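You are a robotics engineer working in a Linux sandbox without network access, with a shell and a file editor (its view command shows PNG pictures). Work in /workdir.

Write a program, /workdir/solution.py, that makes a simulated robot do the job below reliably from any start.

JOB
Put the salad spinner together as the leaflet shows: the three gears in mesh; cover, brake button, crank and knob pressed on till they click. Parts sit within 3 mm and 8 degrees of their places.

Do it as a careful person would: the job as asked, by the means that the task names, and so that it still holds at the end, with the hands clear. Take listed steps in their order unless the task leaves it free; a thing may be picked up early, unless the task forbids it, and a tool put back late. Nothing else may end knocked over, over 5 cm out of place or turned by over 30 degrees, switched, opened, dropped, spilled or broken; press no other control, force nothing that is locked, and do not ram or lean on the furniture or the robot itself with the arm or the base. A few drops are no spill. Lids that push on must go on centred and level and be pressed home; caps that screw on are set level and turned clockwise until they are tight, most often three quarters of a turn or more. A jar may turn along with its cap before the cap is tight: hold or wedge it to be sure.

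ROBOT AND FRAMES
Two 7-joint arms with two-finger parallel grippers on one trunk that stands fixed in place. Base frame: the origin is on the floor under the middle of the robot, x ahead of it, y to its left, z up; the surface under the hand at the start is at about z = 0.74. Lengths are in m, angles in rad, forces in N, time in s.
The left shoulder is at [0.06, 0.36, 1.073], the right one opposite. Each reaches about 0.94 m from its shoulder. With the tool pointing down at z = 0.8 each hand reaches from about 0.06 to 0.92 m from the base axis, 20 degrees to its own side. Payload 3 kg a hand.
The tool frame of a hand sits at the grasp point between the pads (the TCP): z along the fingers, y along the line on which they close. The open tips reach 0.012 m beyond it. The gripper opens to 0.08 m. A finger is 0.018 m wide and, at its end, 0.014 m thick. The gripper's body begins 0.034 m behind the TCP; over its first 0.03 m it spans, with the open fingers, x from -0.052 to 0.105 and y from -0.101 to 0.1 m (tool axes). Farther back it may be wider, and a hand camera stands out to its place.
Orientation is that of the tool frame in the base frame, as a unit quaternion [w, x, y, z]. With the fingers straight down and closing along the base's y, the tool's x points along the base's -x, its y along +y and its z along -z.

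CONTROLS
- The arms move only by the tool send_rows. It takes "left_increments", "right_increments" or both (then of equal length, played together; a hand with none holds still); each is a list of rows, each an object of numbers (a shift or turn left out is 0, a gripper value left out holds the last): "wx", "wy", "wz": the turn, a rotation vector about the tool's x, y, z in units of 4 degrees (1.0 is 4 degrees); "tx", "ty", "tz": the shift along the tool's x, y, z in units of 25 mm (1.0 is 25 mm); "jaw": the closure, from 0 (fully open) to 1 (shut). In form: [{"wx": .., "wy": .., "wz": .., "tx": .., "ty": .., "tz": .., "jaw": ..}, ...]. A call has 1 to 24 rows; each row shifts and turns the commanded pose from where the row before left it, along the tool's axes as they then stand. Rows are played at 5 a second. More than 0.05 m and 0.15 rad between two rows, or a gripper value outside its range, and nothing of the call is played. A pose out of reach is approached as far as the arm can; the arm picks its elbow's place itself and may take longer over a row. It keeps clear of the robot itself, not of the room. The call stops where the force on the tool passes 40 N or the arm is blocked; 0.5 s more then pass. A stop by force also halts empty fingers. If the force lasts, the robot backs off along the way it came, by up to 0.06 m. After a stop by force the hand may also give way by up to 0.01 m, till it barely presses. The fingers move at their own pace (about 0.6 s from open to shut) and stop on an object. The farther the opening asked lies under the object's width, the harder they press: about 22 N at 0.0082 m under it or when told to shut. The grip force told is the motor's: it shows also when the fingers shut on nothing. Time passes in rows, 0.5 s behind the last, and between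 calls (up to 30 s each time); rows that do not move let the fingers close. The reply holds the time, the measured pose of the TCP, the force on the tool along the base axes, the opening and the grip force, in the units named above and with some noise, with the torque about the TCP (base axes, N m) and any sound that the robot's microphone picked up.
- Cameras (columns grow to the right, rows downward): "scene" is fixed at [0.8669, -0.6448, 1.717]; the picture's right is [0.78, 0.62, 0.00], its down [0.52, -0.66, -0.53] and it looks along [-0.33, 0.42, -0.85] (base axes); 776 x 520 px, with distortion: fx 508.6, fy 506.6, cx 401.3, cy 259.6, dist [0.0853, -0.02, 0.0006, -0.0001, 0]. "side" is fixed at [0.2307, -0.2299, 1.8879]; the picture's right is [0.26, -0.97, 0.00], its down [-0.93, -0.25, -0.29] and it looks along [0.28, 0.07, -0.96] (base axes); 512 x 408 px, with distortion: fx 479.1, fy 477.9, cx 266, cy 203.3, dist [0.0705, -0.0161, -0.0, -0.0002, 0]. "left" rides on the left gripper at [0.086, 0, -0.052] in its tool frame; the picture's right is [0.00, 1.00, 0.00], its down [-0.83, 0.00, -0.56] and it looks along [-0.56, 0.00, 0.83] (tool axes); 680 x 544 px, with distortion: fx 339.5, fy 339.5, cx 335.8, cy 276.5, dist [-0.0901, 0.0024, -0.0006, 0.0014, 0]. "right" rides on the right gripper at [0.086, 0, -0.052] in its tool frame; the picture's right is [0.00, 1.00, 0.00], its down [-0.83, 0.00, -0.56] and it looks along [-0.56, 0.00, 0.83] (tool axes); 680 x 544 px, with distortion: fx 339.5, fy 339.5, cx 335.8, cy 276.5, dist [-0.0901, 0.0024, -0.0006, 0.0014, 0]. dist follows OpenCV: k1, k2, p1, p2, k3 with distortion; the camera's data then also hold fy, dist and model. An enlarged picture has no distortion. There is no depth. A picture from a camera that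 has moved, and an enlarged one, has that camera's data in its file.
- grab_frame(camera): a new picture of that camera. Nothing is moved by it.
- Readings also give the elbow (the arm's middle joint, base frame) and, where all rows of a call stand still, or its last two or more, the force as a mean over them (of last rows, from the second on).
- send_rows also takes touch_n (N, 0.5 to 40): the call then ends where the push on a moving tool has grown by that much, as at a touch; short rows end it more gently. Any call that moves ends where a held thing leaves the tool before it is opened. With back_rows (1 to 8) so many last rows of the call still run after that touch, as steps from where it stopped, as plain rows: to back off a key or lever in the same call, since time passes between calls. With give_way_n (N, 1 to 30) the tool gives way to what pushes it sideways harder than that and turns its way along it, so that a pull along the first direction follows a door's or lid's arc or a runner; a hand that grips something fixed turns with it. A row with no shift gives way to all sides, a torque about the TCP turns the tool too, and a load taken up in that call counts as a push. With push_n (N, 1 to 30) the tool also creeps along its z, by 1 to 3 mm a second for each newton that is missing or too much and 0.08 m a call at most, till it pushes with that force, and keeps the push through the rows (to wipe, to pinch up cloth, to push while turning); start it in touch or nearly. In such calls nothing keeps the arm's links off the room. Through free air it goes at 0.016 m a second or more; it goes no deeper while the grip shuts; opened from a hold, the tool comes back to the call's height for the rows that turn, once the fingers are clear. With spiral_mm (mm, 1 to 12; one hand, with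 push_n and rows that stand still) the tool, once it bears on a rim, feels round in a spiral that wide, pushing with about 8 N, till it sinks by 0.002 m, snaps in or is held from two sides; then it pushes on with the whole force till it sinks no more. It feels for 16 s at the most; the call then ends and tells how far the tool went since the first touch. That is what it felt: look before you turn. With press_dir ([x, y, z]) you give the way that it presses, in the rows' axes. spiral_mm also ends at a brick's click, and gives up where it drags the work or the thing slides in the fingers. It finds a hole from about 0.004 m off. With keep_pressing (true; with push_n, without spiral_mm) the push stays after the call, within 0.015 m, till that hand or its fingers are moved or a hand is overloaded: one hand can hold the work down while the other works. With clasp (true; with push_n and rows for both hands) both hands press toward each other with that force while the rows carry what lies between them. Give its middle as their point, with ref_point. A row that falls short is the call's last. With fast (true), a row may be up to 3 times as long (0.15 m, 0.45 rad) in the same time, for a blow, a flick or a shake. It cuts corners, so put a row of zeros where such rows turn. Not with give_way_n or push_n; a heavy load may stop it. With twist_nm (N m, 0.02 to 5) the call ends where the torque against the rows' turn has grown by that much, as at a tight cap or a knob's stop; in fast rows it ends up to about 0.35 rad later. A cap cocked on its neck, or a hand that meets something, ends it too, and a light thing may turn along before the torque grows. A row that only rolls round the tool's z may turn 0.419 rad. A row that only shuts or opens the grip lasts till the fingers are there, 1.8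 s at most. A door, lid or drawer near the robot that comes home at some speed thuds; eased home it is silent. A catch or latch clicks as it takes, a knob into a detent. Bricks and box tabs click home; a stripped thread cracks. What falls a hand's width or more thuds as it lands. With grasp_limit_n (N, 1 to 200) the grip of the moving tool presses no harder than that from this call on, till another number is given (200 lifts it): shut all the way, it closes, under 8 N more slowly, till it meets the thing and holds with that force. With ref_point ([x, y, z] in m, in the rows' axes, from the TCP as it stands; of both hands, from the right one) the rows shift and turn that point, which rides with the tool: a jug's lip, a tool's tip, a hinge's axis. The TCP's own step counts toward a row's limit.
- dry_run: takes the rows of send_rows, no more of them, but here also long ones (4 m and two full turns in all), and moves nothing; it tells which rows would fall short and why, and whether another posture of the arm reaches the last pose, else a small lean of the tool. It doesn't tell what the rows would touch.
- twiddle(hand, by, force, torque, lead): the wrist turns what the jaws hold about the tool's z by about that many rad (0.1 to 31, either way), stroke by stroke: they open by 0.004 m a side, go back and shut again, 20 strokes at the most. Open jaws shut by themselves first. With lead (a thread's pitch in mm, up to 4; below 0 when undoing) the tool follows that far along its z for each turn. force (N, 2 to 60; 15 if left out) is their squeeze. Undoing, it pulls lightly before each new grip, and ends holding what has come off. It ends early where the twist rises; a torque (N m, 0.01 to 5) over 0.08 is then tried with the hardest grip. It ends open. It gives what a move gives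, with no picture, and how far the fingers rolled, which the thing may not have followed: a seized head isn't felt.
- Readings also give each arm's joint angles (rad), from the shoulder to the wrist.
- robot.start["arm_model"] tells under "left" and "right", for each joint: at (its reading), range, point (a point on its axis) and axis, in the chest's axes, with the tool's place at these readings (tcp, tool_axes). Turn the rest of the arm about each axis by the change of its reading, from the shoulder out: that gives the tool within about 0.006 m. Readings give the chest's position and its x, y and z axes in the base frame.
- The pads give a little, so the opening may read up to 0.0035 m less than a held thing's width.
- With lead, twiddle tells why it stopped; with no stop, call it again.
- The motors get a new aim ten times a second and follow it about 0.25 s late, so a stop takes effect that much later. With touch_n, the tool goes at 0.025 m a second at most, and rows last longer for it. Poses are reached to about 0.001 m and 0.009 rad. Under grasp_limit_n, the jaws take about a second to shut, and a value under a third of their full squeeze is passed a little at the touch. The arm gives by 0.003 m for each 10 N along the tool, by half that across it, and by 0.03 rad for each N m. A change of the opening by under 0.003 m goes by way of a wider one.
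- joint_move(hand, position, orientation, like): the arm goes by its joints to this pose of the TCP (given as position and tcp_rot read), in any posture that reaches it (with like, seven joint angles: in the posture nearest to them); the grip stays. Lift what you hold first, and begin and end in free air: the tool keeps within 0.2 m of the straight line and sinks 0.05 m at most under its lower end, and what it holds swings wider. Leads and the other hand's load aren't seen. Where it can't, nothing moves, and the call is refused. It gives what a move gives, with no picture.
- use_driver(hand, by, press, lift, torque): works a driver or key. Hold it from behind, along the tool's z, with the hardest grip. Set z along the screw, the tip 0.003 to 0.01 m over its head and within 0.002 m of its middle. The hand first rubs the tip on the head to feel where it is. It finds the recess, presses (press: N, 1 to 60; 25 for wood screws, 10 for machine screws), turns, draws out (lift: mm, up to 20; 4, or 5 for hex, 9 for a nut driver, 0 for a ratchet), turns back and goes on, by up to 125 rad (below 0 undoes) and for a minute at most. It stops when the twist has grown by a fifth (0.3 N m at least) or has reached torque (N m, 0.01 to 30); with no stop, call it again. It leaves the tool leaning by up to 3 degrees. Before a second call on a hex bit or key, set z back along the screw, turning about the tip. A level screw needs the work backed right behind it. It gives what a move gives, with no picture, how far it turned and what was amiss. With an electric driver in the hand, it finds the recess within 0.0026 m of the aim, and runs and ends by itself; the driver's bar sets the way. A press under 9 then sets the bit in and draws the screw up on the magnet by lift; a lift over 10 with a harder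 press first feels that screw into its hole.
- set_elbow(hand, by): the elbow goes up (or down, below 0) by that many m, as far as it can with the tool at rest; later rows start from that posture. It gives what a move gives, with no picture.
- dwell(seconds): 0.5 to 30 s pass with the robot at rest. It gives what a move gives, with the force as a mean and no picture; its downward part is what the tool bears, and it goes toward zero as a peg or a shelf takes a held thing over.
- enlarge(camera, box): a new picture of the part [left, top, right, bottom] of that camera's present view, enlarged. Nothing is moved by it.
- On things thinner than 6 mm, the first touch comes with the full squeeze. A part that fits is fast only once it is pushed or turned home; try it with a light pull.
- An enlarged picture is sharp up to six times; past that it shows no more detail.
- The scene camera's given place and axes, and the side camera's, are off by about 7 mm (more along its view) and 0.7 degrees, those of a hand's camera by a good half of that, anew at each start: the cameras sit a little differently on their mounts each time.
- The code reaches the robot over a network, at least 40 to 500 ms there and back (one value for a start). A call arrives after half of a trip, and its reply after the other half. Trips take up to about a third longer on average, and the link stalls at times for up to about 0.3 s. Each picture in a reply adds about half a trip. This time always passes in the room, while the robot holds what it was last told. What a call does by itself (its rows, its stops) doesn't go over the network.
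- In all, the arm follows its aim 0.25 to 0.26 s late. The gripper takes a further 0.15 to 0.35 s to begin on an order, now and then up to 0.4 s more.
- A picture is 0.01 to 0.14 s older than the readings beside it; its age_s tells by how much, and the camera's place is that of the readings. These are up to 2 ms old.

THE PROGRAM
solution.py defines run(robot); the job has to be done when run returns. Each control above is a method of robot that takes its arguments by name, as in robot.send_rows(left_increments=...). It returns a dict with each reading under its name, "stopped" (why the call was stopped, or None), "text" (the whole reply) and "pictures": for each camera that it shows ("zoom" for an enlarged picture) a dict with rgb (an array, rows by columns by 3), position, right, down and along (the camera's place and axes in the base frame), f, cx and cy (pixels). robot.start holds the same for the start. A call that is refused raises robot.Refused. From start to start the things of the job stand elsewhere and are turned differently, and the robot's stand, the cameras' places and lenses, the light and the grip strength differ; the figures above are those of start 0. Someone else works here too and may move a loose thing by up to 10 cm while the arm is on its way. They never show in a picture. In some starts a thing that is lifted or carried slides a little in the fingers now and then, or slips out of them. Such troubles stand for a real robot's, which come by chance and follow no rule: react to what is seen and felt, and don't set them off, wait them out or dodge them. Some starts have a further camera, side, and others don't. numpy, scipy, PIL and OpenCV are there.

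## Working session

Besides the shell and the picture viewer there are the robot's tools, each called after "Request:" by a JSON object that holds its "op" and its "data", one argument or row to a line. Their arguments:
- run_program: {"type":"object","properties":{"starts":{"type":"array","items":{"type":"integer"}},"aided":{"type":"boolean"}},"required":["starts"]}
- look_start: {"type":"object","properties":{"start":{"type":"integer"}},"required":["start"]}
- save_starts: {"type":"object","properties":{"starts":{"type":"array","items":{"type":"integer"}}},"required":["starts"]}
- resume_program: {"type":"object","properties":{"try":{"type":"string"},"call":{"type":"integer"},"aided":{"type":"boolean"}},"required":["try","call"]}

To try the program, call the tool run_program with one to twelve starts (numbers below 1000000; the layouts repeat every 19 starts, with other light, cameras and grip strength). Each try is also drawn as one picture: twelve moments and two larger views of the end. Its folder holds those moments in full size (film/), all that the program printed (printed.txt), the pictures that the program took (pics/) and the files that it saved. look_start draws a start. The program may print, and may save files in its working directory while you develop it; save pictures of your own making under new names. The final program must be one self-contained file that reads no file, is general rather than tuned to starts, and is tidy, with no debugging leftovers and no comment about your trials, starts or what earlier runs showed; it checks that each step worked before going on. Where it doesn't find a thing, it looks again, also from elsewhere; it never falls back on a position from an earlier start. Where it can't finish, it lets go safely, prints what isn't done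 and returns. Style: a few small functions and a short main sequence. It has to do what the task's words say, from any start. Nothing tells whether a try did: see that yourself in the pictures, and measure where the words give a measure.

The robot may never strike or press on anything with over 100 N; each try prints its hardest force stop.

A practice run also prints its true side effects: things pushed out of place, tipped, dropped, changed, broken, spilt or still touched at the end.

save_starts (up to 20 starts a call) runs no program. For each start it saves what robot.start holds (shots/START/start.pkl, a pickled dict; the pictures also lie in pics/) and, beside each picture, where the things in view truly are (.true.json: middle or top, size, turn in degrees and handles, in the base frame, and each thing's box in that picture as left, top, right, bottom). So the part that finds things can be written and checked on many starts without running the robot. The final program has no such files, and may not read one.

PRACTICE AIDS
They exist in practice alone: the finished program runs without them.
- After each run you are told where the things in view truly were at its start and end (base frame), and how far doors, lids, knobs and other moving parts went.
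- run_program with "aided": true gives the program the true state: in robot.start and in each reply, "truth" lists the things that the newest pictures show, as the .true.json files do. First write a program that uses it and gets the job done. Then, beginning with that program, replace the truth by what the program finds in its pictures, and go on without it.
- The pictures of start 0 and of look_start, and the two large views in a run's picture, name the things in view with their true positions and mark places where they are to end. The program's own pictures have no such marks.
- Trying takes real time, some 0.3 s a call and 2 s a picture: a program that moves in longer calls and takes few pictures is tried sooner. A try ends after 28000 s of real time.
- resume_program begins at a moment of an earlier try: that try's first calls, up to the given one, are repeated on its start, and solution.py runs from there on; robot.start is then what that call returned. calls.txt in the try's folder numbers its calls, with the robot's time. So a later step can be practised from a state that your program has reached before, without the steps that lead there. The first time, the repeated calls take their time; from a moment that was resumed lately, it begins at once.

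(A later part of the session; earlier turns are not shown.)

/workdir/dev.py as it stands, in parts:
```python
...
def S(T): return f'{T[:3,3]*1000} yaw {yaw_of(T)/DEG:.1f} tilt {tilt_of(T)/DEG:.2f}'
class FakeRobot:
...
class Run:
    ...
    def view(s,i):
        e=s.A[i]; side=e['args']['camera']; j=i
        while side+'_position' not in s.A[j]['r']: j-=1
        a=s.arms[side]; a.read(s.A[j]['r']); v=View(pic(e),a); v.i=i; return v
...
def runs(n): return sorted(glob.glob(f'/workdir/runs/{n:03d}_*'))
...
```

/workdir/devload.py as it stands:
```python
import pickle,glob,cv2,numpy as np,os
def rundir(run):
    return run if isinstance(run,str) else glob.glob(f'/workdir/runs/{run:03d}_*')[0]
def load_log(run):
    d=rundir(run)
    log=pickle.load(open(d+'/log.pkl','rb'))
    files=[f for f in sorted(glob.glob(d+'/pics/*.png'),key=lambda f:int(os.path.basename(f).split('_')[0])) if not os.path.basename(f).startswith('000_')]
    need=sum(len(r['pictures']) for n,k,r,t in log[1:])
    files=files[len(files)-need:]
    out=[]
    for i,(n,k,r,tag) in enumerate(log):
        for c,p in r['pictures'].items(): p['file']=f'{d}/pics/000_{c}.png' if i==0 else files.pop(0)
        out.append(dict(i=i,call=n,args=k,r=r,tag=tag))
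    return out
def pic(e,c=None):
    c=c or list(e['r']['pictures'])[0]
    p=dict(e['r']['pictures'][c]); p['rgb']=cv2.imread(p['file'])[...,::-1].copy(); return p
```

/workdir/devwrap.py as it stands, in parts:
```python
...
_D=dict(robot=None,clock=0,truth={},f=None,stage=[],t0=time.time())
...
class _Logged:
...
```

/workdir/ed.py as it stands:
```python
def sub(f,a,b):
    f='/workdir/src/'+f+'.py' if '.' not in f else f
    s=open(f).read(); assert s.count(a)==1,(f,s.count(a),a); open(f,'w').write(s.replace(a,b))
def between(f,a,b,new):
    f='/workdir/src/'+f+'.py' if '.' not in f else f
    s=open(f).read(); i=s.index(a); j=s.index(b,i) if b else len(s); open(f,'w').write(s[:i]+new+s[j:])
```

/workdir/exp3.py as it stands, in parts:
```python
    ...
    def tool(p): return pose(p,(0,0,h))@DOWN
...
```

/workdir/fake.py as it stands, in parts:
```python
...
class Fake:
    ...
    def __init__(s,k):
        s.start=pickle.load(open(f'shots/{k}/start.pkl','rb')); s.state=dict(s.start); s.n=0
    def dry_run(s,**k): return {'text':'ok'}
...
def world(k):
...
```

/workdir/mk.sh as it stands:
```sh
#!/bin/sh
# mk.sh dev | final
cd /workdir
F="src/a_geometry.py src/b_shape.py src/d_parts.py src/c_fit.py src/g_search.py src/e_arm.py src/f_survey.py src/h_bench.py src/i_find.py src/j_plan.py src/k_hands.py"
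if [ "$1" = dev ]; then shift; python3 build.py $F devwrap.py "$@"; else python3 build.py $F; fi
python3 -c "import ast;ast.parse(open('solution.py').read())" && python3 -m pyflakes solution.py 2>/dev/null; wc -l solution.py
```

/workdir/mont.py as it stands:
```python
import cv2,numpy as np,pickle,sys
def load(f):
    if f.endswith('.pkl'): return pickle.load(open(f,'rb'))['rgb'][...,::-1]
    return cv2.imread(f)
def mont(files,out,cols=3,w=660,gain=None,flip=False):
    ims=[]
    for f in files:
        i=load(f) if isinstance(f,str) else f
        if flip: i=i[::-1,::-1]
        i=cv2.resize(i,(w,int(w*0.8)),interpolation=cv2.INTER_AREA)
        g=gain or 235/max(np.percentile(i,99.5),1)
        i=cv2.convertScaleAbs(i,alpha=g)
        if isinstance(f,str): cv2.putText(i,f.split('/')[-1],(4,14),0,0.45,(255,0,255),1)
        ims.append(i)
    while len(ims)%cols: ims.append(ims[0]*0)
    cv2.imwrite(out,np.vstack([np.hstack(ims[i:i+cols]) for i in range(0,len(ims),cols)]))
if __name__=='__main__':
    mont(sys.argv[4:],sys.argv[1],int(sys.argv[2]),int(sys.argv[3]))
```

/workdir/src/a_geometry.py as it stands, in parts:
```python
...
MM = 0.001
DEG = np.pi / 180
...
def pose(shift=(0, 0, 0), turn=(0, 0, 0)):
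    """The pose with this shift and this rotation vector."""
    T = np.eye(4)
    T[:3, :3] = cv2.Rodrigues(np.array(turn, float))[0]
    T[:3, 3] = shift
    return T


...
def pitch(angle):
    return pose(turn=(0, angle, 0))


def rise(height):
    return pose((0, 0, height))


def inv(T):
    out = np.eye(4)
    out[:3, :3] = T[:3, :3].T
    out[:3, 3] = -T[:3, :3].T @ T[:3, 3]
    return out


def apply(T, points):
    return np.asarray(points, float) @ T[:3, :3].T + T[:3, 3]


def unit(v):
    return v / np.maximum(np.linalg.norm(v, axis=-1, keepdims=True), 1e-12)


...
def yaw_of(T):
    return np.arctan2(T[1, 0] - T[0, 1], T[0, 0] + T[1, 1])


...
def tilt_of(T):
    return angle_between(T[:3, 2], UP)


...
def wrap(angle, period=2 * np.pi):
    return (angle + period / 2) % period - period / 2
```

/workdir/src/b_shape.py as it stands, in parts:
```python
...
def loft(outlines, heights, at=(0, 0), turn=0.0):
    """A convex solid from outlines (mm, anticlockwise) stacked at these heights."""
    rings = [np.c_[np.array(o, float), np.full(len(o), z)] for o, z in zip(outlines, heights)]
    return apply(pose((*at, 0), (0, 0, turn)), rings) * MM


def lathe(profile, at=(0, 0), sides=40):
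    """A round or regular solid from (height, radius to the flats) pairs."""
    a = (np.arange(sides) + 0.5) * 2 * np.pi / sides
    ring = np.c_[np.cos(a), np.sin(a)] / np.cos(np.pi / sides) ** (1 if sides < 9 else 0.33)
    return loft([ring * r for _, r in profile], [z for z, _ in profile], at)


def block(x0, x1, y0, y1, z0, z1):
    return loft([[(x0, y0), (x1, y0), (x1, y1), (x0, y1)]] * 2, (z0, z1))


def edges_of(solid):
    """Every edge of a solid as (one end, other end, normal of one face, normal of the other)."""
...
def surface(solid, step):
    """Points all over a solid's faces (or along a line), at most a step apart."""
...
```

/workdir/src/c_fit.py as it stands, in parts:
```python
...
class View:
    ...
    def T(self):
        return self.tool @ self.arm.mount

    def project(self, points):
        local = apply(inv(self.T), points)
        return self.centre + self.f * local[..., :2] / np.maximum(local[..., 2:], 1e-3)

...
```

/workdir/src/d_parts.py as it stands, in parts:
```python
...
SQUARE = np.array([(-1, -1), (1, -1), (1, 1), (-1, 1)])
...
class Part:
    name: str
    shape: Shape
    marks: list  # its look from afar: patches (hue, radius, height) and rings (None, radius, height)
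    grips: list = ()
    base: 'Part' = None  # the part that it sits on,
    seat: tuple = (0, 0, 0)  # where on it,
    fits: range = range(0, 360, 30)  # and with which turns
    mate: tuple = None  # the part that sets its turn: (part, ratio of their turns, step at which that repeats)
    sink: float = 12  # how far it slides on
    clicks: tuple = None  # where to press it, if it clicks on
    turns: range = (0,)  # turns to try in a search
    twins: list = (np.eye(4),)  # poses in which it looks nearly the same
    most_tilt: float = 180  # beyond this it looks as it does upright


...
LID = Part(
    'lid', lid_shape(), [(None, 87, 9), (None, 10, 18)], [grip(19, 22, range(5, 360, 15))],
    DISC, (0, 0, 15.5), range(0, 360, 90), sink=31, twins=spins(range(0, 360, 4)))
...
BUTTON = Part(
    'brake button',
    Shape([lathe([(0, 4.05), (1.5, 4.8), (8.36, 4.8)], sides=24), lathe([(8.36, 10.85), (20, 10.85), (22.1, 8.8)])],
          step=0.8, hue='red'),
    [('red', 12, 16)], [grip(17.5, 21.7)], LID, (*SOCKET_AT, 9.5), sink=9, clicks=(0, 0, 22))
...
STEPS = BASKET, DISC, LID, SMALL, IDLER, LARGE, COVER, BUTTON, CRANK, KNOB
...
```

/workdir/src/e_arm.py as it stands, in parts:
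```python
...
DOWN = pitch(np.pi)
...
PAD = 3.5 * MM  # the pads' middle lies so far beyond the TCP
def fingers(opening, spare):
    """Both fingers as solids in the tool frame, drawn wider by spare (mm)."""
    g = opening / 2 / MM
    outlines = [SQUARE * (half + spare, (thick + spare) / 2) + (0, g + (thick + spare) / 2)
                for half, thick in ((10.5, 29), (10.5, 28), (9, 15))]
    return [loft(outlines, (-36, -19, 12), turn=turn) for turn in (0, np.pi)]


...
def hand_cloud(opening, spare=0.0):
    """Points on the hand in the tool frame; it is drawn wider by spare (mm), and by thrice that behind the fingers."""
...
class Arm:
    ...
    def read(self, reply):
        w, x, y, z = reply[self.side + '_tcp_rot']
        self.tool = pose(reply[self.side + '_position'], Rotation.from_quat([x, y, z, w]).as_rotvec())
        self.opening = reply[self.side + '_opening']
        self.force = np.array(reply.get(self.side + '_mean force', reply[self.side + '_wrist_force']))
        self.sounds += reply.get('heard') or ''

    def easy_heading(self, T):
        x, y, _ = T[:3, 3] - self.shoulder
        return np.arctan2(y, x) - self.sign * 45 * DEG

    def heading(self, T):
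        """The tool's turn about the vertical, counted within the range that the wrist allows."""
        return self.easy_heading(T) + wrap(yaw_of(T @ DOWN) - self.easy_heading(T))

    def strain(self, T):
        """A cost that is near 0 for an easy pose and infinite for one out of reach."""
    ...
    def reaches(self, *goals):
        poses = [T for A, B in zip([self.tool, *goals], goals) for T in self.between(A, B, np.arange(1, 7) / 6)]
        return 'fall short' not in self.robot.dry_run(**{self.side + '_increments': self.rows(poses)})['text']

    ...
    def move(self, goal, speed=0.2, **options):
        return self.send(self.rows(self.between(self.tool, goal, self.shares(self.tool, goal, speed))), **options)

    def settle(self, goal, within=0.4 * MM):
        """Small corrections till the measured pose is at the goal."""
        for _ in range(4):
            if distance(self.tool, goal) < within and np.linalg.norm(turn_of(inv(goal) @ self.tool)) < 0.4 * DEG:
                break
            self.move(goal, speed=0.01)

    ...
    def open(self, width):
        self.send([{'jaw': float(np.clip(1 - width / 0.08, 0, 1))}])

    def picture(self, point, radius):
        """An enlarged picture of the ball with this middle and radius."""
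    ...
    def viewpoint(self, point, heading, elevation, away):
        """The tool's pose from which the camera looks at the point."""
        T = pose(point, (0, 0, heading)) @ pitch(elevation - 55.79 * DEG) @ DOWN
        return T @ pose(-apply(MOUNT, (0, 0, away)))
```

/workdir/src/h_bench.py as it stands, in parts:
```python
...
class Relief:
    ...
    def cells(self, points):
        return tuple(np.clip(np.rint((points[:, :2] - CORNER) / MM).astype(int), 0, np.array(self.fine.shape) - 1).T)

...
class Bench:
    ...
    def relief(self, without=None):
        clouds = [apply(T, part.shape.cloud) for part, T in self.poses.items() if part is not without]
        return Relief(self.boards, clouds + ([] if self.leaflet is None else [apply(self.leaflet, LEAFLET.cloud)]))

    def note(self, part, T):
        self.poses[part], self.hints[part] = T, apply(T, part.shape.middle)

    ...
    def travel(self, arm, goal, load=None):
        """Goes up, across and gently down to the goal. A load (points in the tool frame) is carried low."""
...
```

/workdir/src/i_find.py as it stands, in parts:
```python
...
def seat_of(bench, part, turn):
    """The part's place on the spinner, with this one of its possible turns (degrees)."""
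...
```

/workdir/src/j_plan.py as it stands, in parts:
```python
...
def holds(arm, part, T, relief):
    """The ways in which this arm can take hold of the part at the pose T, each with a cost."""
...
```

View /workdir/v/a.png

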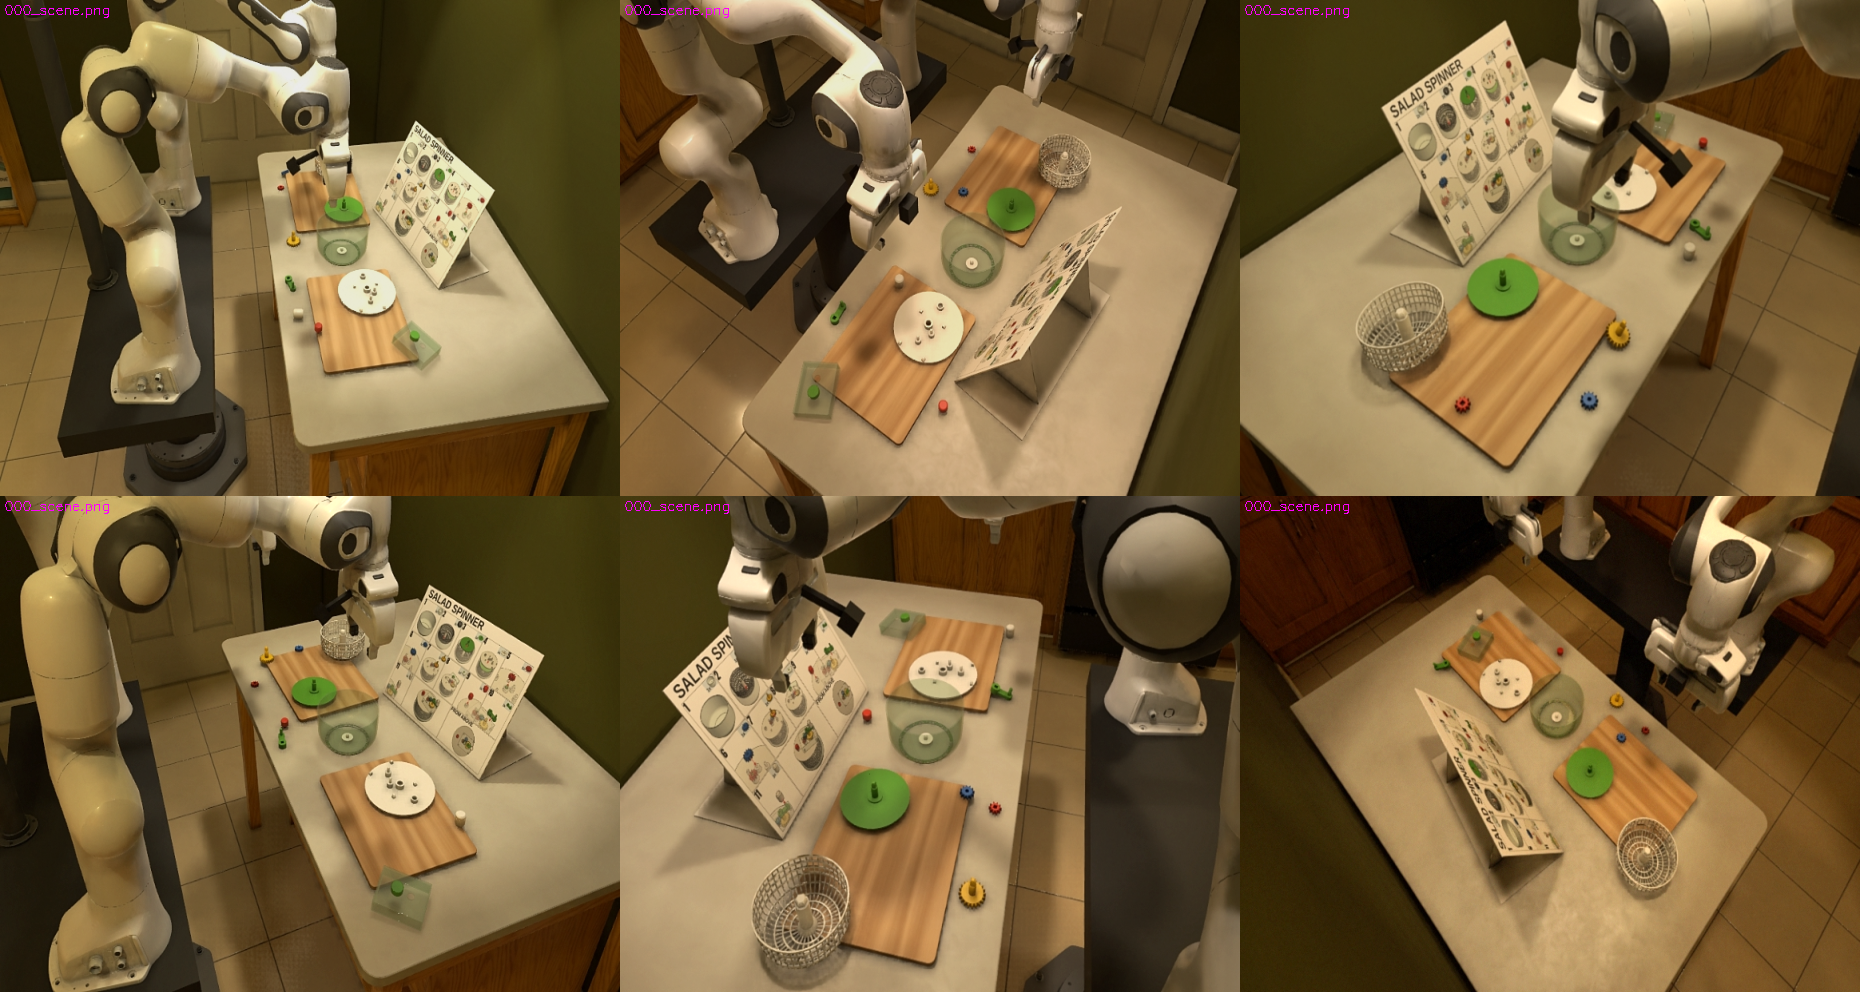

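```bash
cd /workdir && grep -E 'chart|search (bowl|brake)' runs/010_start14/trace.txt | cut -c1-170 | head; cat > t17.py <<'E'
__name__='x'
exec(open('fake.py').read())
rb,b=world(14)
print(S(b.leaflet))
for p in STEPS[:7]:
    b.note(p,seat_of(b,p,0) if p is not LID else min((seat_of(b,p,t) for t in p.fits),key=lambda T:abs(wrap(yaw_of(T)+np.pi/2)))); b.stack.append(p)
rel=b.relief(); T=b.poses[BUTTON]
for arm in b.arms:
    print(arm.side,[(round(c,1),round(tilt_of(h.tool@DOWN)/DEG),round(arm.heading(T@h.tool)/DEG)) for c,h in holds(arm,BUTTON,T,rel)])
cl=hand_cloud(0.03)
for head in range(-30,91,10):
    row=''
    for lean in range(-10,41,5):
        G=pose(T[:3,3]+(0,0,.0175),(0,0,head*DEG))@pitch(lean*DEG)@rise(PAD)@DOWN
        P=apply(G,cl); d=P[:,2]-rel.fine[rel.cells(P)]; i=d.argmin()
        row+='%5.0f%s'%(d[i]*1000,'L' if P[i,0]>.7 else 'B' if P[i,0]<.62 else ' ')
    print('%4d'%head,row)
E
python3 t17.py
```

```text
   21 #14   chart 2 [713.6 -49.6 740. ] yaw -5.0 tilt 0.0
   77 #47   chart 2 [716.1 -46.6 740. ] yaw -5.0 tilt 0.0
   92 #53   search bowl r [ 526.3 -143.1  740.2] yaw 1.5 tilt 0.1 q 0.51 0s | err [ 0.3 -0.1  0.4] true tilt 0 yaw -89
  139 #79   search brake button r [ 675.9 -174.8  740.5] yaw 0.6 tilt 0.5 q 0.79 0s | err [-0.   0.1  0.5] true tilt 0 yaw 156
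  564 #343  search brake button r [ 676.  -175.1  740.7] yaw -1.7 tilt 0.9 q 0.76 0s | err [ 0.1 -0.2  0.7] true tilt 0 yaw 156
  580 #355  search brake button r [ 675.6 -174.8  740.6] yaw -1.6 tilt 2.0 q 0.64 0s | err [-0.1 -0.1  0.7] true tilt 0 yaw 156
  595 #367  search brake button r [ 676.1 -175.   740.7] yaw -3.8 tilt 1.1 q 0.73 0s | err [ 0.2 -0.1  0.7] true tilt 0 yaw 156
  610 #379  search brake button r [ 676.1 -175.   740.5] yaw -3.3 tilt 0.8 q 0.76 0s | err [ 0.2 -0.   0.6] true tilt 0 yaw 156
  626 #391  search brake button r [ 675.8 -174.9  740.5] yaw -1.3 tilt 0.8 q 0.75 0s | err [-0.1 -0.   0.5] true tilt 0 yaw 156
  641 #403  search brake button r [ 675.9 -175.   740.4] yaw -3.2 tilt 1.0 q 0.75 0s | err [ 0.  -0.1  0.4] true tilt 0 yaw 156Traceback (most recent call last):
  File "/workdir/t17.py", line 2, in <module>
    exec(open('fake.py').read())
    ~~~~^^^^^^^^^^^^^^^^^^^^^^^^
  File "<string>", line 2, in <module>
  File "<string>", line 2, in <module>
  File "/workdir/src/d_parts.py", line 42, in <module>
    @dataclass(eq=False)
     ~~~~~~~~~^^^^^^^^^^
    return _process_class(cls, init, repr, eq, order, unsafe_hash,
                          frozen, match_args, kw_only, slots,
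                          weakref_slot)
    and _is_type(type, cls, dataclasses, dataclasses.KW_ONLY,
        ~~~~~~~~^^^^^^^^^^^^^^^^^^^^^^^^^^^^^^^^^^^^^^^^^^^^^
                 _is_kw_only))):
                 ^^^^^^^^^^^^
    ns = sys.modules.get(cls.__module__).__dict__
         ^^^^^^^^^^^^^^^^^^^^^^^^^^^^^^^^^^^^^^^^
AttributeError: 'NoneType' object has no attribute '__dict__'. Did you mean: '__dir__'?
```

```bash
cd /workdir && sed -i "s/base: 'Part' = None/base: object = None/" src/d_parts.py && python3 t17.py
```

```text
[715.24 -58.09 740.  ] yaw -4.0 tilt 0.00
left []
right [(np.float64(3.3), 15, -9), (np.float64(5.4), 15, 6)]
 -30   -63B  -53B  -16B  -10B  -18L  -24L  -32L  -54L  -74L -100L -132L
 -20   -63B  -53B  -43B  -10B   -4B   -5L  -29L  -48L  -70L -103L -132L
 -10   -63B  -53B  -43B  -33B   -3B   -2L  -16L  -38L  -59L  -95L -127L
   0   -63B  -53B  -43B  -10B   -3B   -2L  -14L  -35L  -56L  -95L -127L
  10   -63B  -53B  -43B  -33B   -3B   -5L  -26L  -45L  -68L -100L -132L
  20   -63B  -53B  -43B   -9B  -12L  -21L  -32L  -54L  -74L -102L -132L
  30   -63B  -53B  -43B  -29L  -35L  -41L  -47L  -54L  -73L  -94L -124L
  40   -40B  -38B  -43L  -45L  -51L  -57L  -63L  -69L  -76L  -83L -106L
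  50   -46L  -51L  -56L  -62L  -67L  -70L  -79L  -83L  -86L  -93L  -98L
  60   -56L  -61L  -66L  -71L  -74L  -80L  -83L  -89L  -92L  -99L -103L
  70   -63L  -67L  -69L  -75L  -77L  -80L  -86L  -89L  -92L  -99L -103L
  80   -65L  -68L  -69L  -71L  -74L  -77L  -79L  -86L  -88L  -89L  -96L
  90   -74L  -71L  -69L  -66L  -67L  -70L  -71L  -73L  -76L  -79L  -83L
```

```bash
cd /workdir && cat > t18.py <<'E'
exec(open('dev.py').read())
ims=[]
for k in range(19):
    st=pickle.load(open(f'shots/{k}/start.pkl','rb')); rb=FakeRobot(st)
    for c in ('scene','side'):
        if c not in st['pictures']: continue
        p=st['pictures'][c]; R=np.column_stack([p[a] for a in ('right','down','along')]); 
        for side in ('left','right'):
            a=Arm(rb,side); eye=apply(inv(a.tool),p['position']); d=np.linalg.norm(eye)
            K=np.array([[p['f'],0,p['cx']],[0,p.get('fy',p['f']),p['cy']],[0,0,1]])
            pr=lambda P: cv2.projectPoints((apply(a.tool,P)-p['position'])@R,np.zeros(3),np.zeros(3),K,np.array(p.get('dist',[0]*5),float))[0][:,0]
            m=pr(np.array([[.03,0,-.08]]))[0]; H,W=p['rgb'].shape[:2]
            if not(60<m[0]<W-60 and 50<m[1]<H-50): continue
            ims.append((abs(eye[1])/d*p['f']/d,k,c,side,eye,p,a,K,R,m))
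ims.sort(key=lambda x:-x[0])
out=[]
for sc,k,c,side,eye,p,a,K,R,m in ims[:6]:
    print(k,c,side,eye,sc)
    pr=lambda P: cv2.projectPoints((apply(a.tool,P)-p['position'])@R,np.zeros(3),np.zeros(3),K,np.array(p.get('dist',[0]*5),float))[0][:,0]
    z=620/(0.3*p['f']/np.linalg.norm(eye)); M=np.array([[z,0,310-z*m[0]],[0,z,310-z*m[1]]])
    im=cv2.warpAffine(p['rgb'][...,::-1].copy(),M,(620,620),flags=cv2.INTER_CUBIC); im=np.uint8(255*(im/255)**.6)
    for s in fingers(a.opening,0)+[block(x0,x1,-y,y,z0,z1) for x0,x1,y,z0,z1 in ((-23, 23, 101, -125, -34), (-52, 0, 25, -92, -55), (0, 112, 20, -95, -54), (-60, 60, 60, -280, -115))]:
        for e in edges_of(s):
            u=pr(e[:2])*z+M[:,2]; cv2.line(im,tuple(np.int32(u[0])),tuple(np.int32(u[1])),(255,0,255),1,cv2.LINE_AA)
    out.append(im)
cv2.imwrite('v/a.png',np.vstack([np.hstack(out[:3]),np.hstack(out[3:])]))
E
python3 t18.py
```

```text
9 scene left [ 0.29  0.54 -0.42] 673.9429601490132
6 scene left [ 0.42  0.51 -0.33] 641.9455639404824
14 scene left [ 0.34  0.57 -0.42] 580.3110813492957
3 scene right [ 0.23 -0.61 -0.45] 545.3424057094434
2 scene right [ 0.33 -0.44 -0.55] 497.24019146887406
11 scene right [ 0.52 -0.45 -0.37] 477.75398033362177
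```

View /workdir/v/a.png

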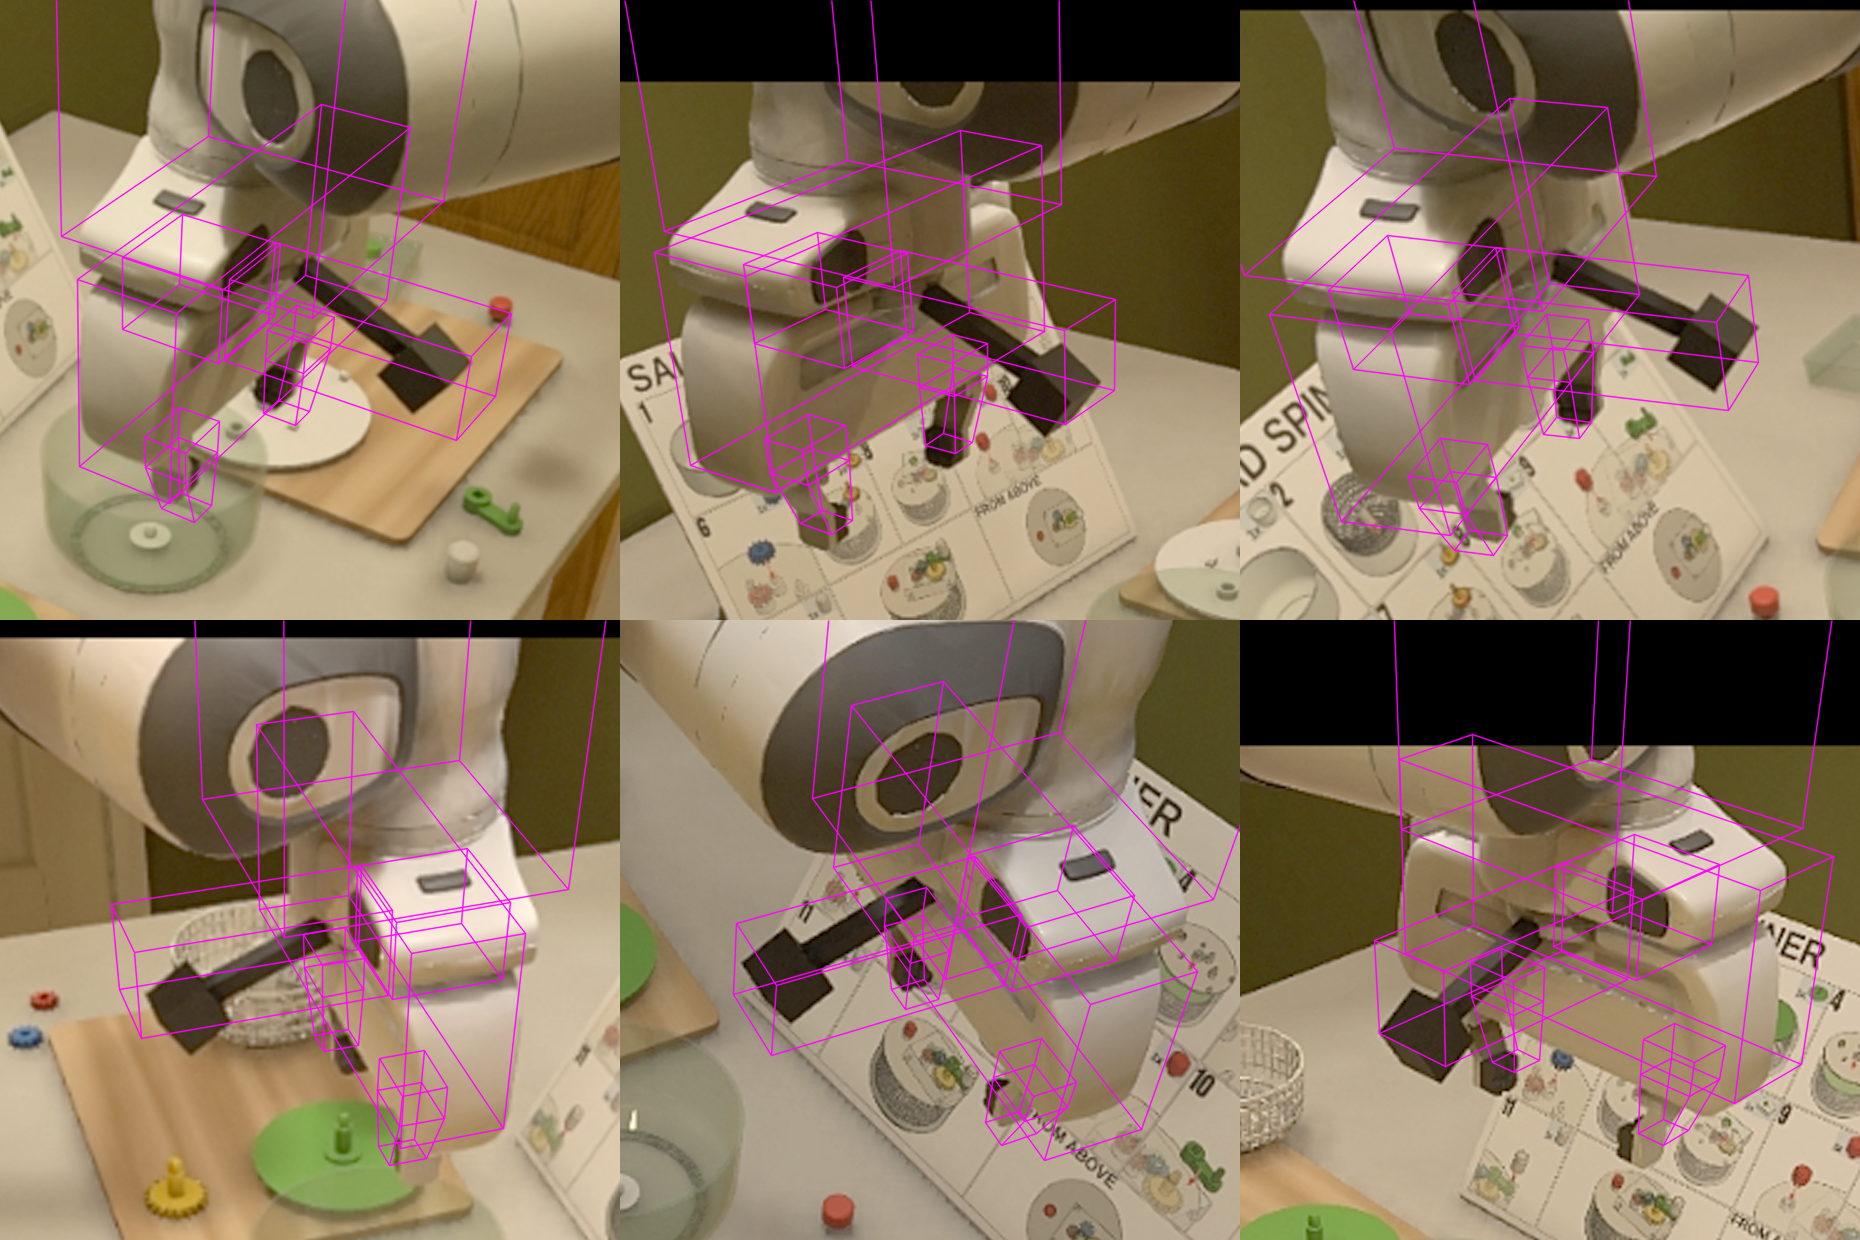

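```bash
cd /workdir && cat > exp4.py <<'E'
# ---- experiment: hand shape and posture reset
def run(robot):
    _D['f']=open('trace.txt','w'); _D['robot']=r=_Logged(robot); _D['stage'].append('main')
    try:
        b=Bench(r); _D['bench']=b; L,R=b.arms
        def q(a): return np.round(r.dwell(seconds=0.5)[a.side+'_joint angles'],2).tolist()
        P=np.array([0.45,-0.17,1.0])
        b.travel(R,pose(P)@DOWN)
        G=L.viewpoint(P+(0,0,.07),-90*DEG,5*DEG,.3)
        print(L.reaches(G),G[:3,3]); L.move(G); L.settle(G)
        for h in (0,45,90,135,180,-45):
            if h==-45: R.move(pose(P,(0,0,60*DEG))@DOWN)
            T=pose(P,(0,0,h*DEG))@DOWN; R.move(T); R.settle(T)
            r.dwell(seconds=0.5); L.picture(P+(0,0,.07),.14)
        R.move(pose(P)@DOWN); L.move(pose((.45,.3,1.05))@DOWN)
        for a in (L,R):
            for k in range(2):
                for p in ((.35,.5,1.05),(.66,.28,.95)):
                    a.move(pose((p[0],p[1]*a.sign,p[2]))@DOWN); print(a.side,p,q(a))
            G=pose((.45,.72*a.sign,1.05))@DOWN
            a.move(G); print('park',q(a))
            x,y,z,w=Rotation.from_matrix(G[:3,:3]).as_quat(); t=_D['clock']
            rep=r.joint_move(hand=a.side,position=G[:3,3].tolist(),orientation=[w,x,y,z],like=[-.75*a.sign,.2,0,1.8,0,1.1,-.75*a.sign]); a.read(rep)
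            print(rep['text'][:300],q(a),_D['clock']-t)
            for k in range(3):
                for p in ((.66,.28,.9),(.45,.72,1.05),(.33,.1,.9),(.45,.72,1.05)):
                    a.move(pose((p[0],p[1]*a.sign,p[2]))@DOWN); print(a.side,p,q(a))
    except Exception: traceback.print_exc()
    finally: pickle.dump(r.log,open('log.pkl','wb'))
E
./mk.sh dev exp4.py
```

```text
1438 solution.py
```

Request:
{"op": "run_program", "data": {
  "starts": [9]
}}

```text
start 9: the program ran to its end; ended at 234 s after 124 calls; force stops 0; side effects: none; picture: runs/011_start9/film.png
truly, at the start (base frame, m): spinner bowl middle [0.72, -0.15, 0.784], turned 2.0 degrees; spinner basket middle [0.828, 0.236, 0.784], turned -151.0 degrees; drive disc middle [0.763, 0.049, 0.775], turned 90.0 degrees; spinner lid middle [0.726, -0.343, 0.768], turned -90.0 degrees; small gear middle [0.671, 0.267, 0.756], turned 176.0 degrees; idler gear middle [0.511, 0.136, 0.745], turned -60.0 degrees; large gear middle [0.527, 0.004, 0.766], turned -89.0 degrees; gear cover middle [0.768, -0.615, 0.767], turned -78.0 degrees; brake button middle [0.633, -0.623, 0.751], turned -26.0 degrees; spinner crank middle [0.515, -0.336, 0.753], turned 161.0 degrees; spinner knob middle [0.506, -0.253, 0.754], turned 125.0 degrees; prep board middle [0.684, -0.421, 0.746], turned -90.0 degrees; prep board middle [0.684, 0.131, 0.746], turned -90.0 degrees
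truly, at the end (base frame, m): spinner bowl middle [0.72, -0.15, 0.784], turned 2.0 degrees; spinner basket middle [0.828, 0.236, 0.784], turned -151.0 degrees; drive disc middle [0.763, 0.049, 0.775], turned 90.0 degrees; spinner lid middle [0.726, -0.343, 0.768], turned -90.0 degrees; small gear middle [0.671, 0.267, 0.756], turned 176.0 degrees; idler gear middle [0.511, 0.136, 0.745], turned -60.0 degrees; large gear middle [0.527, 0.004, 0.766], turned -89.0 degrees; gear cover middle [0.768, -0.615, 0.767], turned -78.0 degrees; brake button middle [0.633, -0.623, 0.751], turned -26.0 degrees; spinner crank middle [0.515, -0.336, 0.753], turned 161.0 degrees; spinner knob middle [0.506, -0.253, 0.754], turned 125.0 degrees
_joint angles: [-0.396, -0.031, -0.346, 2.162, -0.012, 1.005, -0.735]
left_elbow: [0.1137,  [-0.4, -0.03, -0.35, 2.16, -0.01, 1.0, -0.74] 2.3999999999999915
left (0.66, 0.28, 0.9) [0.08, 0.39, 0.05, 2.01, -0.02, 0.75, 0.15]
left (0.45, 0.72, 1.05) [-0.4, -0.02, -0.34, 2.15, -0.01, 1.01, -0.74]
left (0.33, 0.1, 0.9) [0.22, -0.21, 0.59, 2.8, 0.22, 0.53, 0.61]
left (0.45, 0.72, 1.05) [-0.39, -0.04, -0.36, 2.17, -0.02, 1.01, -0.74]
left (0.66, 0.28, 0.9) [0.09, 0.39, 0.04, 2.01, -0.02, 0.74, 0.15]
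left (0.45, 0.72, 1.05) [-0.39, -0.02, -0.35, 2.16, -0.01, 1.0, -0.74]
left (0.33, 0.1, 0.9) [0.21, -0.23, 0.61, 2.8, 0.26, 0.55, 0.58]
left (0.45, 0.72, 1.05) [-0.38, -0.03, -0.36, 2.16, -0.02, 1.01, -0.74]
left (0.66, 0.28, 0.9) [0.09, 0.39, 0.04, 2.01, -0.02, 0.74, 0.14]
left (0.45, 0.72, 1.05) [-0.39, -0.03, -0.36, 2.17, -0.01, 1.0, -0.74]
left (0.33, 0.1, 0.9) [0.22, -0.22, 0.6, 2.8, 0.25, 0.54, 0.58]
left (0.45, 0.72, 1.05) [-0.37, -0.03, -0.37, 2.16, -0.01, 1.01, -0.74]
right (0.35, 0.5, 1.05) [-0.17, -0.73, -0.27, 2.77, -0.2, 1.09, -0.28]
right (0.66, 0.28, 0.95) [0.14, 0.31, -0.01, 1.98, -0.0, 0.86, 0.14]
right (0.35, 0.5, 1.05) [-0.18, -0.74, -0.26, 2.78, -0.2, 1.09, -0.28]
right (0.66, 0.28, 0.95) [0.13, 0.31, 0.0, 1.98, 0.0, 0.85, 0.13]
park [-0.33, -0.04, -0.41, 2.17, -0.02, 1.01, -0.73]
clock: 171.9
left_position: [0.4488, 0.7196, 1.0492]
left_tcp_rot: [-0.001, 0.002, 1.0, 0.0]
left_wrist_force: [0.3, -0.8, 0.2]
left_ft_torque: [0.01, -0.03, -0.01]
left_opening: 0.0801
left_finger_force: 0.1
left_joint angles: [-0.374, -0.031, -0.372, 2.162, -0.014, 1.009, -0.74]
left_elbow: [0.111 [0.68, -0.16, -1.39, 2.15, -0.19, 1.02, -0.61] 3.5
right (0.66, 0.28, 0.9) [0.87, 0.52, -0.77, 1.99, 0.5, 0.82, -0.19]
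right (0.45, 0.72, 1.05) [0.69, -0.13, -1.4, 2.15, -0.15, 1.01, -0.65]
right (0.33, 0.1, 0.9) [0.92, -0.18, -0.17, 2.79, -0.06, 0.52, 0.8]
right (0.45, 0.72, 1.05) [0.66, -0.16, -1.37, 2.16, -0.19, 1.02, -0.61]
right (0.66, 0.28, 0.9) [0.85, 0.54, -0.77, 1.97, 0.51, 0.83, -0.2]
right (0.45, 0.72, 1.05) [0.67, -0.18, -1.38, 2.16, -0.21, 1.03, -0.59]
right (0.33, 0.1, 0.9) [0.93, -0.18, -0.18, 2.8, -0.06, 0.51, 0.81]
right (0.45, 0.72, 1.05) [0.68, -0.18, -1.39, 2.15, -0.2, 1.03, -0.6]
right (0.66, 0.28, 0.9) [0.86, 0.54, -0.77, 1.99, 0.5, 0.81, -0.19]
right (0.45, 0.72, 1.05) [0.71, -0.14, -1.42, 2.15, -0.16, 1.02, -0.62]
right (0.33, 0.1, 0.9) [0.92, -0.19, -0.16, 2.81, -0.06, 0.53, 0.81]
right (0.45, 0.72, 1.05) [0.7, -0.15, -1.41, 2.16, -0.17, 1.02, -0.62]
```

```bash
cd /workdir && head -8 runs/011_start9/printed.txt | cut -c1-150; cat > t18.py <<'E'
exec(open('dev.py').read())
R=Run('/workdir/runs/011_start9'); out=[]
BODY=eval(sys.argv[1]) if len(sys.argv)>1 else [block(x0,x1,-y,y,z0,z1) for x0,x1,y,z0,z1 in ((-23, 23, 101, -125, -34), (-52, 0, 25, -92, -55), (0, 112, 20, -95, -54), (-60, 60, 60, -280, -115))]
for e in R.A:
    if e['call']=='enlarge':
        v=R.view(e['i']); a=R.arms['right']; a.read(R.A[e['i']-1]['r'])
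        im=np.uint8(255*(v.rgb[...,::-1]/v.rgb.max())**.6).copy()
        for s in fingers(a.opening,0)+BODY:
            for ed in edges_of(s):
                u=v.project(apply(a.tool,ed[:2])); cv2.line(im,tuple(np.int32(u[0])),tuple(np.int32(u[1])),(255,0,255),1,cv2.LINE_AA)
        out.append(cv2.resize(im,(640,512)))
cv2.imwrite('v/a.png',np.vstack([np.hstack(out[:3]),np.hstack(out[3:])]))
E
python3 t18.py
```

```text
True [0.5 0.  1.1]
left (0.35, 0.5, 1.05) [-0.25, -0.72, -0.2, 2.78, -0.15, 1.08, -0.32]
left (0.66, 0.28, 0.95) [0.06, 0.3, 0.08, 1.99, -0.04, 0.85, 0.16]
left (0.35, 0.5, 1.05) [-0.24, -0.71, -0.2, 2.76, -0.15, 1.08, -0.33]
left (0.66, 0.28, 0.95) [0.06, 0.3, 0.08, 2.0, -0.03, 0.84, 0.15]
park [-0.4, -0.03, -0.35, 2.15, -0.01, 1.01, -0.74]
clock: 87.0
left_position: [0.4503, 0.7201, 1.0498]
```

View /workdir/v/a.png

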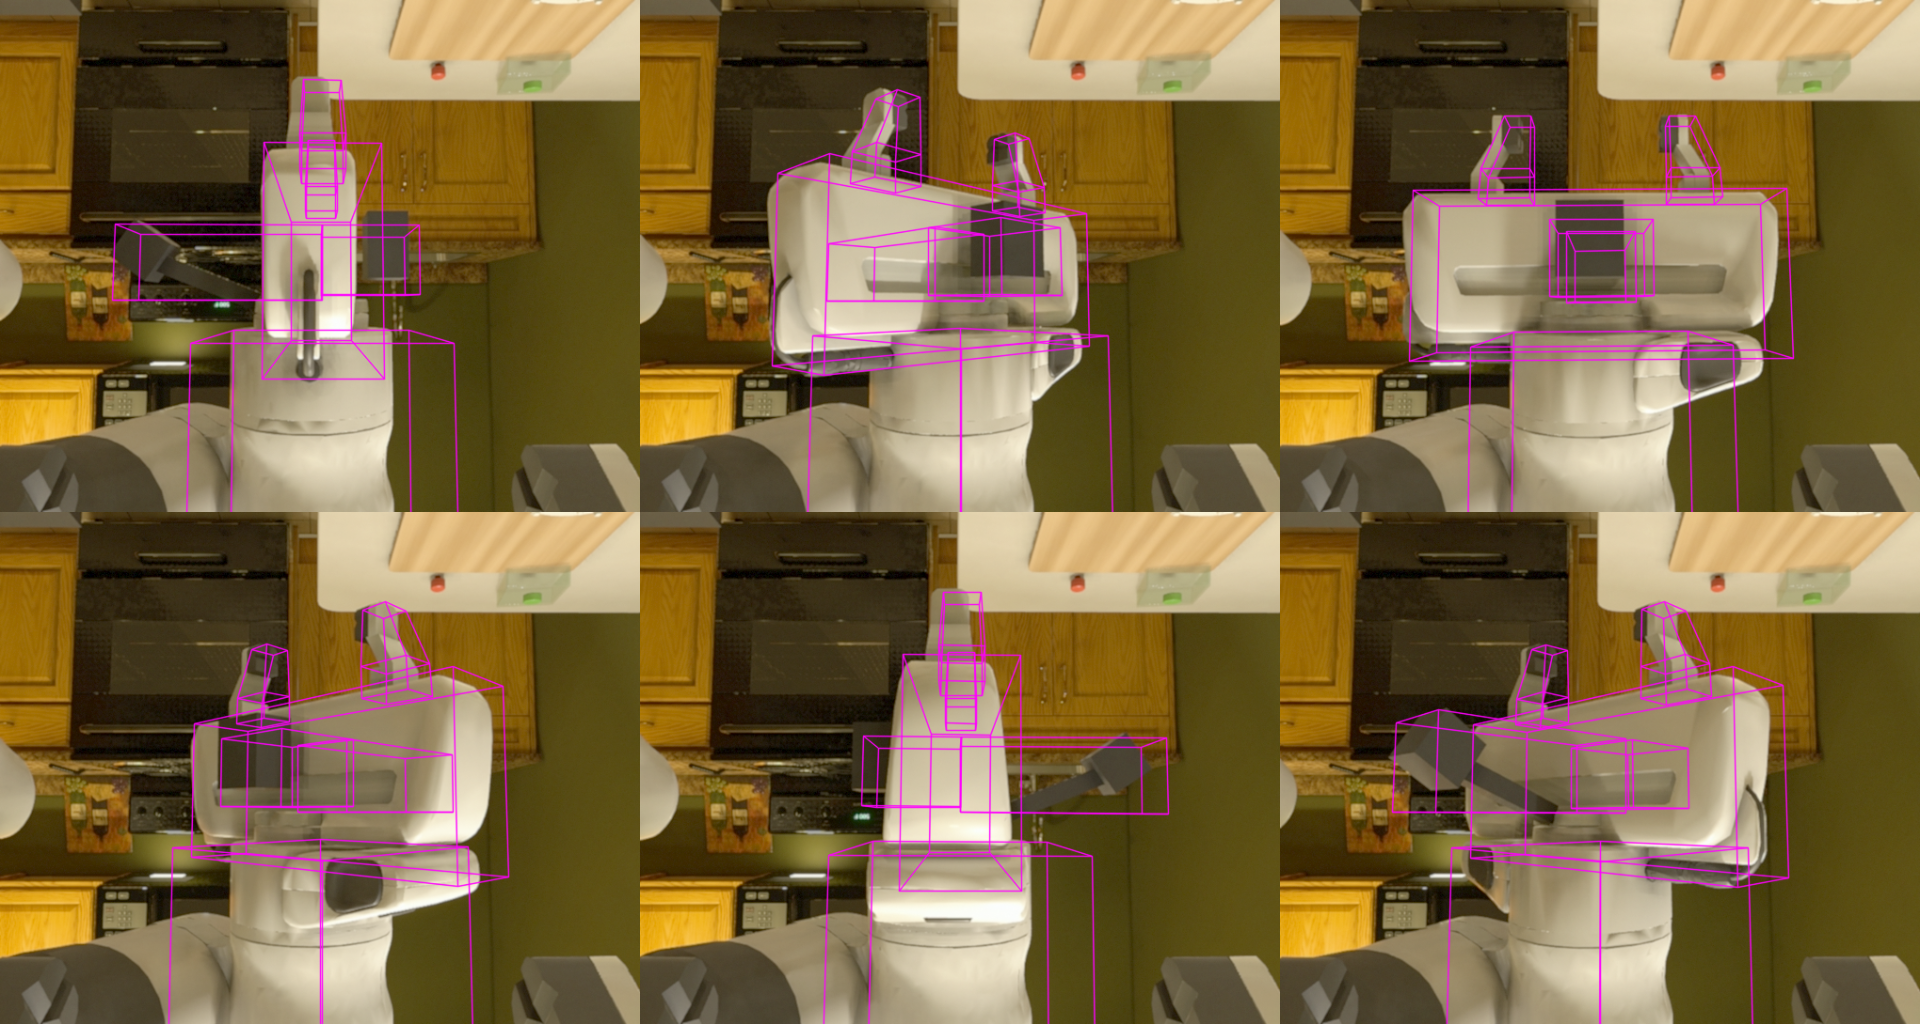

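```bash
cd /workdir
cat > t19.py <<'E'
from ed import *
between('e_arm','@functools.lru_cache','def eased','''@functools.lru_cache
def hand_cloud(opening, spare=0.0):
    """Points on the hand in the tool frame; it is drawn wider by spare (mm), and by thrice that behind the fingers."""
    def solid(*sections):
        outlines = [SQUARE * ((x1 - x0) / 2 + 3 * spare, y + 3 * spare) + ((x0 + x1) / 2, 0) for x0, x1, y, _ in sections]
        return loft(outlines, [z + 2 * spare for *_, z in sections])

    body = solid((-38, 38, 102, -150), (-25, 25, 102, -105), (-20, 20, 101, -35))
    box = solid((-52, 0, 19, -86), (-52, 0, 19, -45))
    camera = solid((20, 100, 16, -92), (68, 110, 16, -66), (91, 102, 16, -50))
    wrist = lathe([(-280, 48 + 3 * spare), (-108, 48 + 3 * spare)], sides=16)
    return np.concatenate([surface(finger, 2.5 * MM) for finger in fingers(opening, spare)]
                          + [surface(piece, 7 * MM) for piece in (body, box, camera, wrist)])


''')
between('e_arm','    def strain(','    def between','''    def strain(self, T):
        """A cost that is near 0 for an easy pose and infinite for one out of reach."""
        z = T[:3, 2]
        flange = T[:3, 3] - 0.207 * z - self.shoulder
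        wrist = flange - 0.088 * unit(flange - z * (flange @ z))
        stretch, twist = np.linalg.norm(wrist), abs(self.heading(T) - self.easy_heading(T))
        if not 0.235 < stretch < 0.705 or twist > 150 * DEG:
            return np.inf
        forearm = np.arcsin(wrist[2] / stretch) - np.arccos((stretch ** 2 + 0.0476) / (0.7856 * stretch)) - 12 * DEG
        bend = forearm + np.arctan2(z[:2] @ -unit(wrist[:2]), -z[2]) + 90 * DEG
        if bend < -22 * DEG:
            return np.inf
        return max(0, (stretch - 0.62) / 0.06, (0.32 - stretch) / 0.06, -bend / (12 * DEG)) ** 2 + (twist / (110 * DEG)) ** 4

''')
E
python3 t19.py && cat > t20.py <<'E'
exec(open('dev.py').read())
rows=[]
for d in runs(10):
    L=pickle.load(open(d+'/log.pkl','rb')); st=dict(L[0][2]); arms={s:Arm(FakeRobot({**st,'pictures':{s:None}}),s) for s in ('left','right')}
    for i,(n,k,r,t) in enumerate(L):
        for s in arms:
            if s+'_increments' in k and n=='send_rows':
                a=arms[s]; a.read(r); T=a.tool; q=r[s+'_joint angles']
                z = T[:3, 2]; flange = T[:3, 3] - 0.207 * z - a.shoulder
                wrist = flange - 0.088 * unit(flange - z * (flange @ z)); stretch=np.linalg.norm(wrist)
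                forearm = np.arcsin(wrist[2] / stretch) - np.arccos(min(1,(stretch ** 2 + 0.0476) / (0.7856 * stretch))) - 12 * DEG
                bend = forearm + np.arctan2(z[:2] @ -unit(wrist[:2]), -z[2]) + 90 * DEG
                rows.append((bend,q[5],q[4],q[2],tilt_of(T@DOWN),stretch,int(d.split('start')[1]),i))
rows=np.array(rows); print(np.percentile(rows[:,1]-rows[:,0],[1,10,50,90,99]))
o=rows[np.argsort(rows[:,1])]; print(o[:60:3])
E
python3 t20.py
```

```text
[-0.    0.    0.14  0.59  0.94]
[[ -0.56  -0.56   0.     0.14   0.5    0.26  10.   451.  ]
 [ -0.56  -0.56   0.     0.12   0.5    0.25  10.   435.  ]
 [ -0.5   -0.53  -0.43  -0.78   0.52   0.24  10.   448.  ]
 [ -0.3   -0.43  -1.08  -0.7    0.28   0.3   10.   306.  ]
 [ -0.41  -0.41  -0.12   0.03   0.52   0.37   9.   223.  ]
 [ -0.38  -0.38  -0.09   0.14   0.5    0.23  10.   438.  ]
 [ -0.25  -0.36  -1.18  -0.69   0.28   0.3   10.   300.  ]
 [ -0.24  -0.35  -1.22  -0.66   0.28   0.3   10.   301.  ]
 [ -0.34  -0.34  -0.14   0.06   0.53   0.36   9.   226.  ]
 [ -0.2   -0.21  -0.22   0.15   0.52   0.35   9.   219.  ]
 [ -0.34  -0.06   0.99   2.31   0.79   0.39  10.   480.  ]
 [ -0.05  -0.02  -0.69   0.47   0.28   0.28  10.   296.  ]
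 [ -0.27  -0.01   0.96   2.21   0.79   0.37  10.   481.  ]
 [ -0.01  -0.    -0.31   0.27   0.53   0.52   9.   216.  ]
 [ -0.03   0.02   0.36   0.48   0.52   0.52   9.   415.  ]
 [ -0.03   0.02   0.36   0.48   0.52   0.52   9.   418.  ]
 [ -0.22   0.04   0.98   2.14   0.78   0.37  10.   477.  ]
 [ -0.03   0.08   1.03   2.68   0.27   0.37  11.   576.  ]
 [  0.09   0.1   -0.29   0.36   0.53   0.51   9.   215.  ]
 [  0.07   0.11  -0.67   0.48   0.02   0.25   2.   495.  ]]
```

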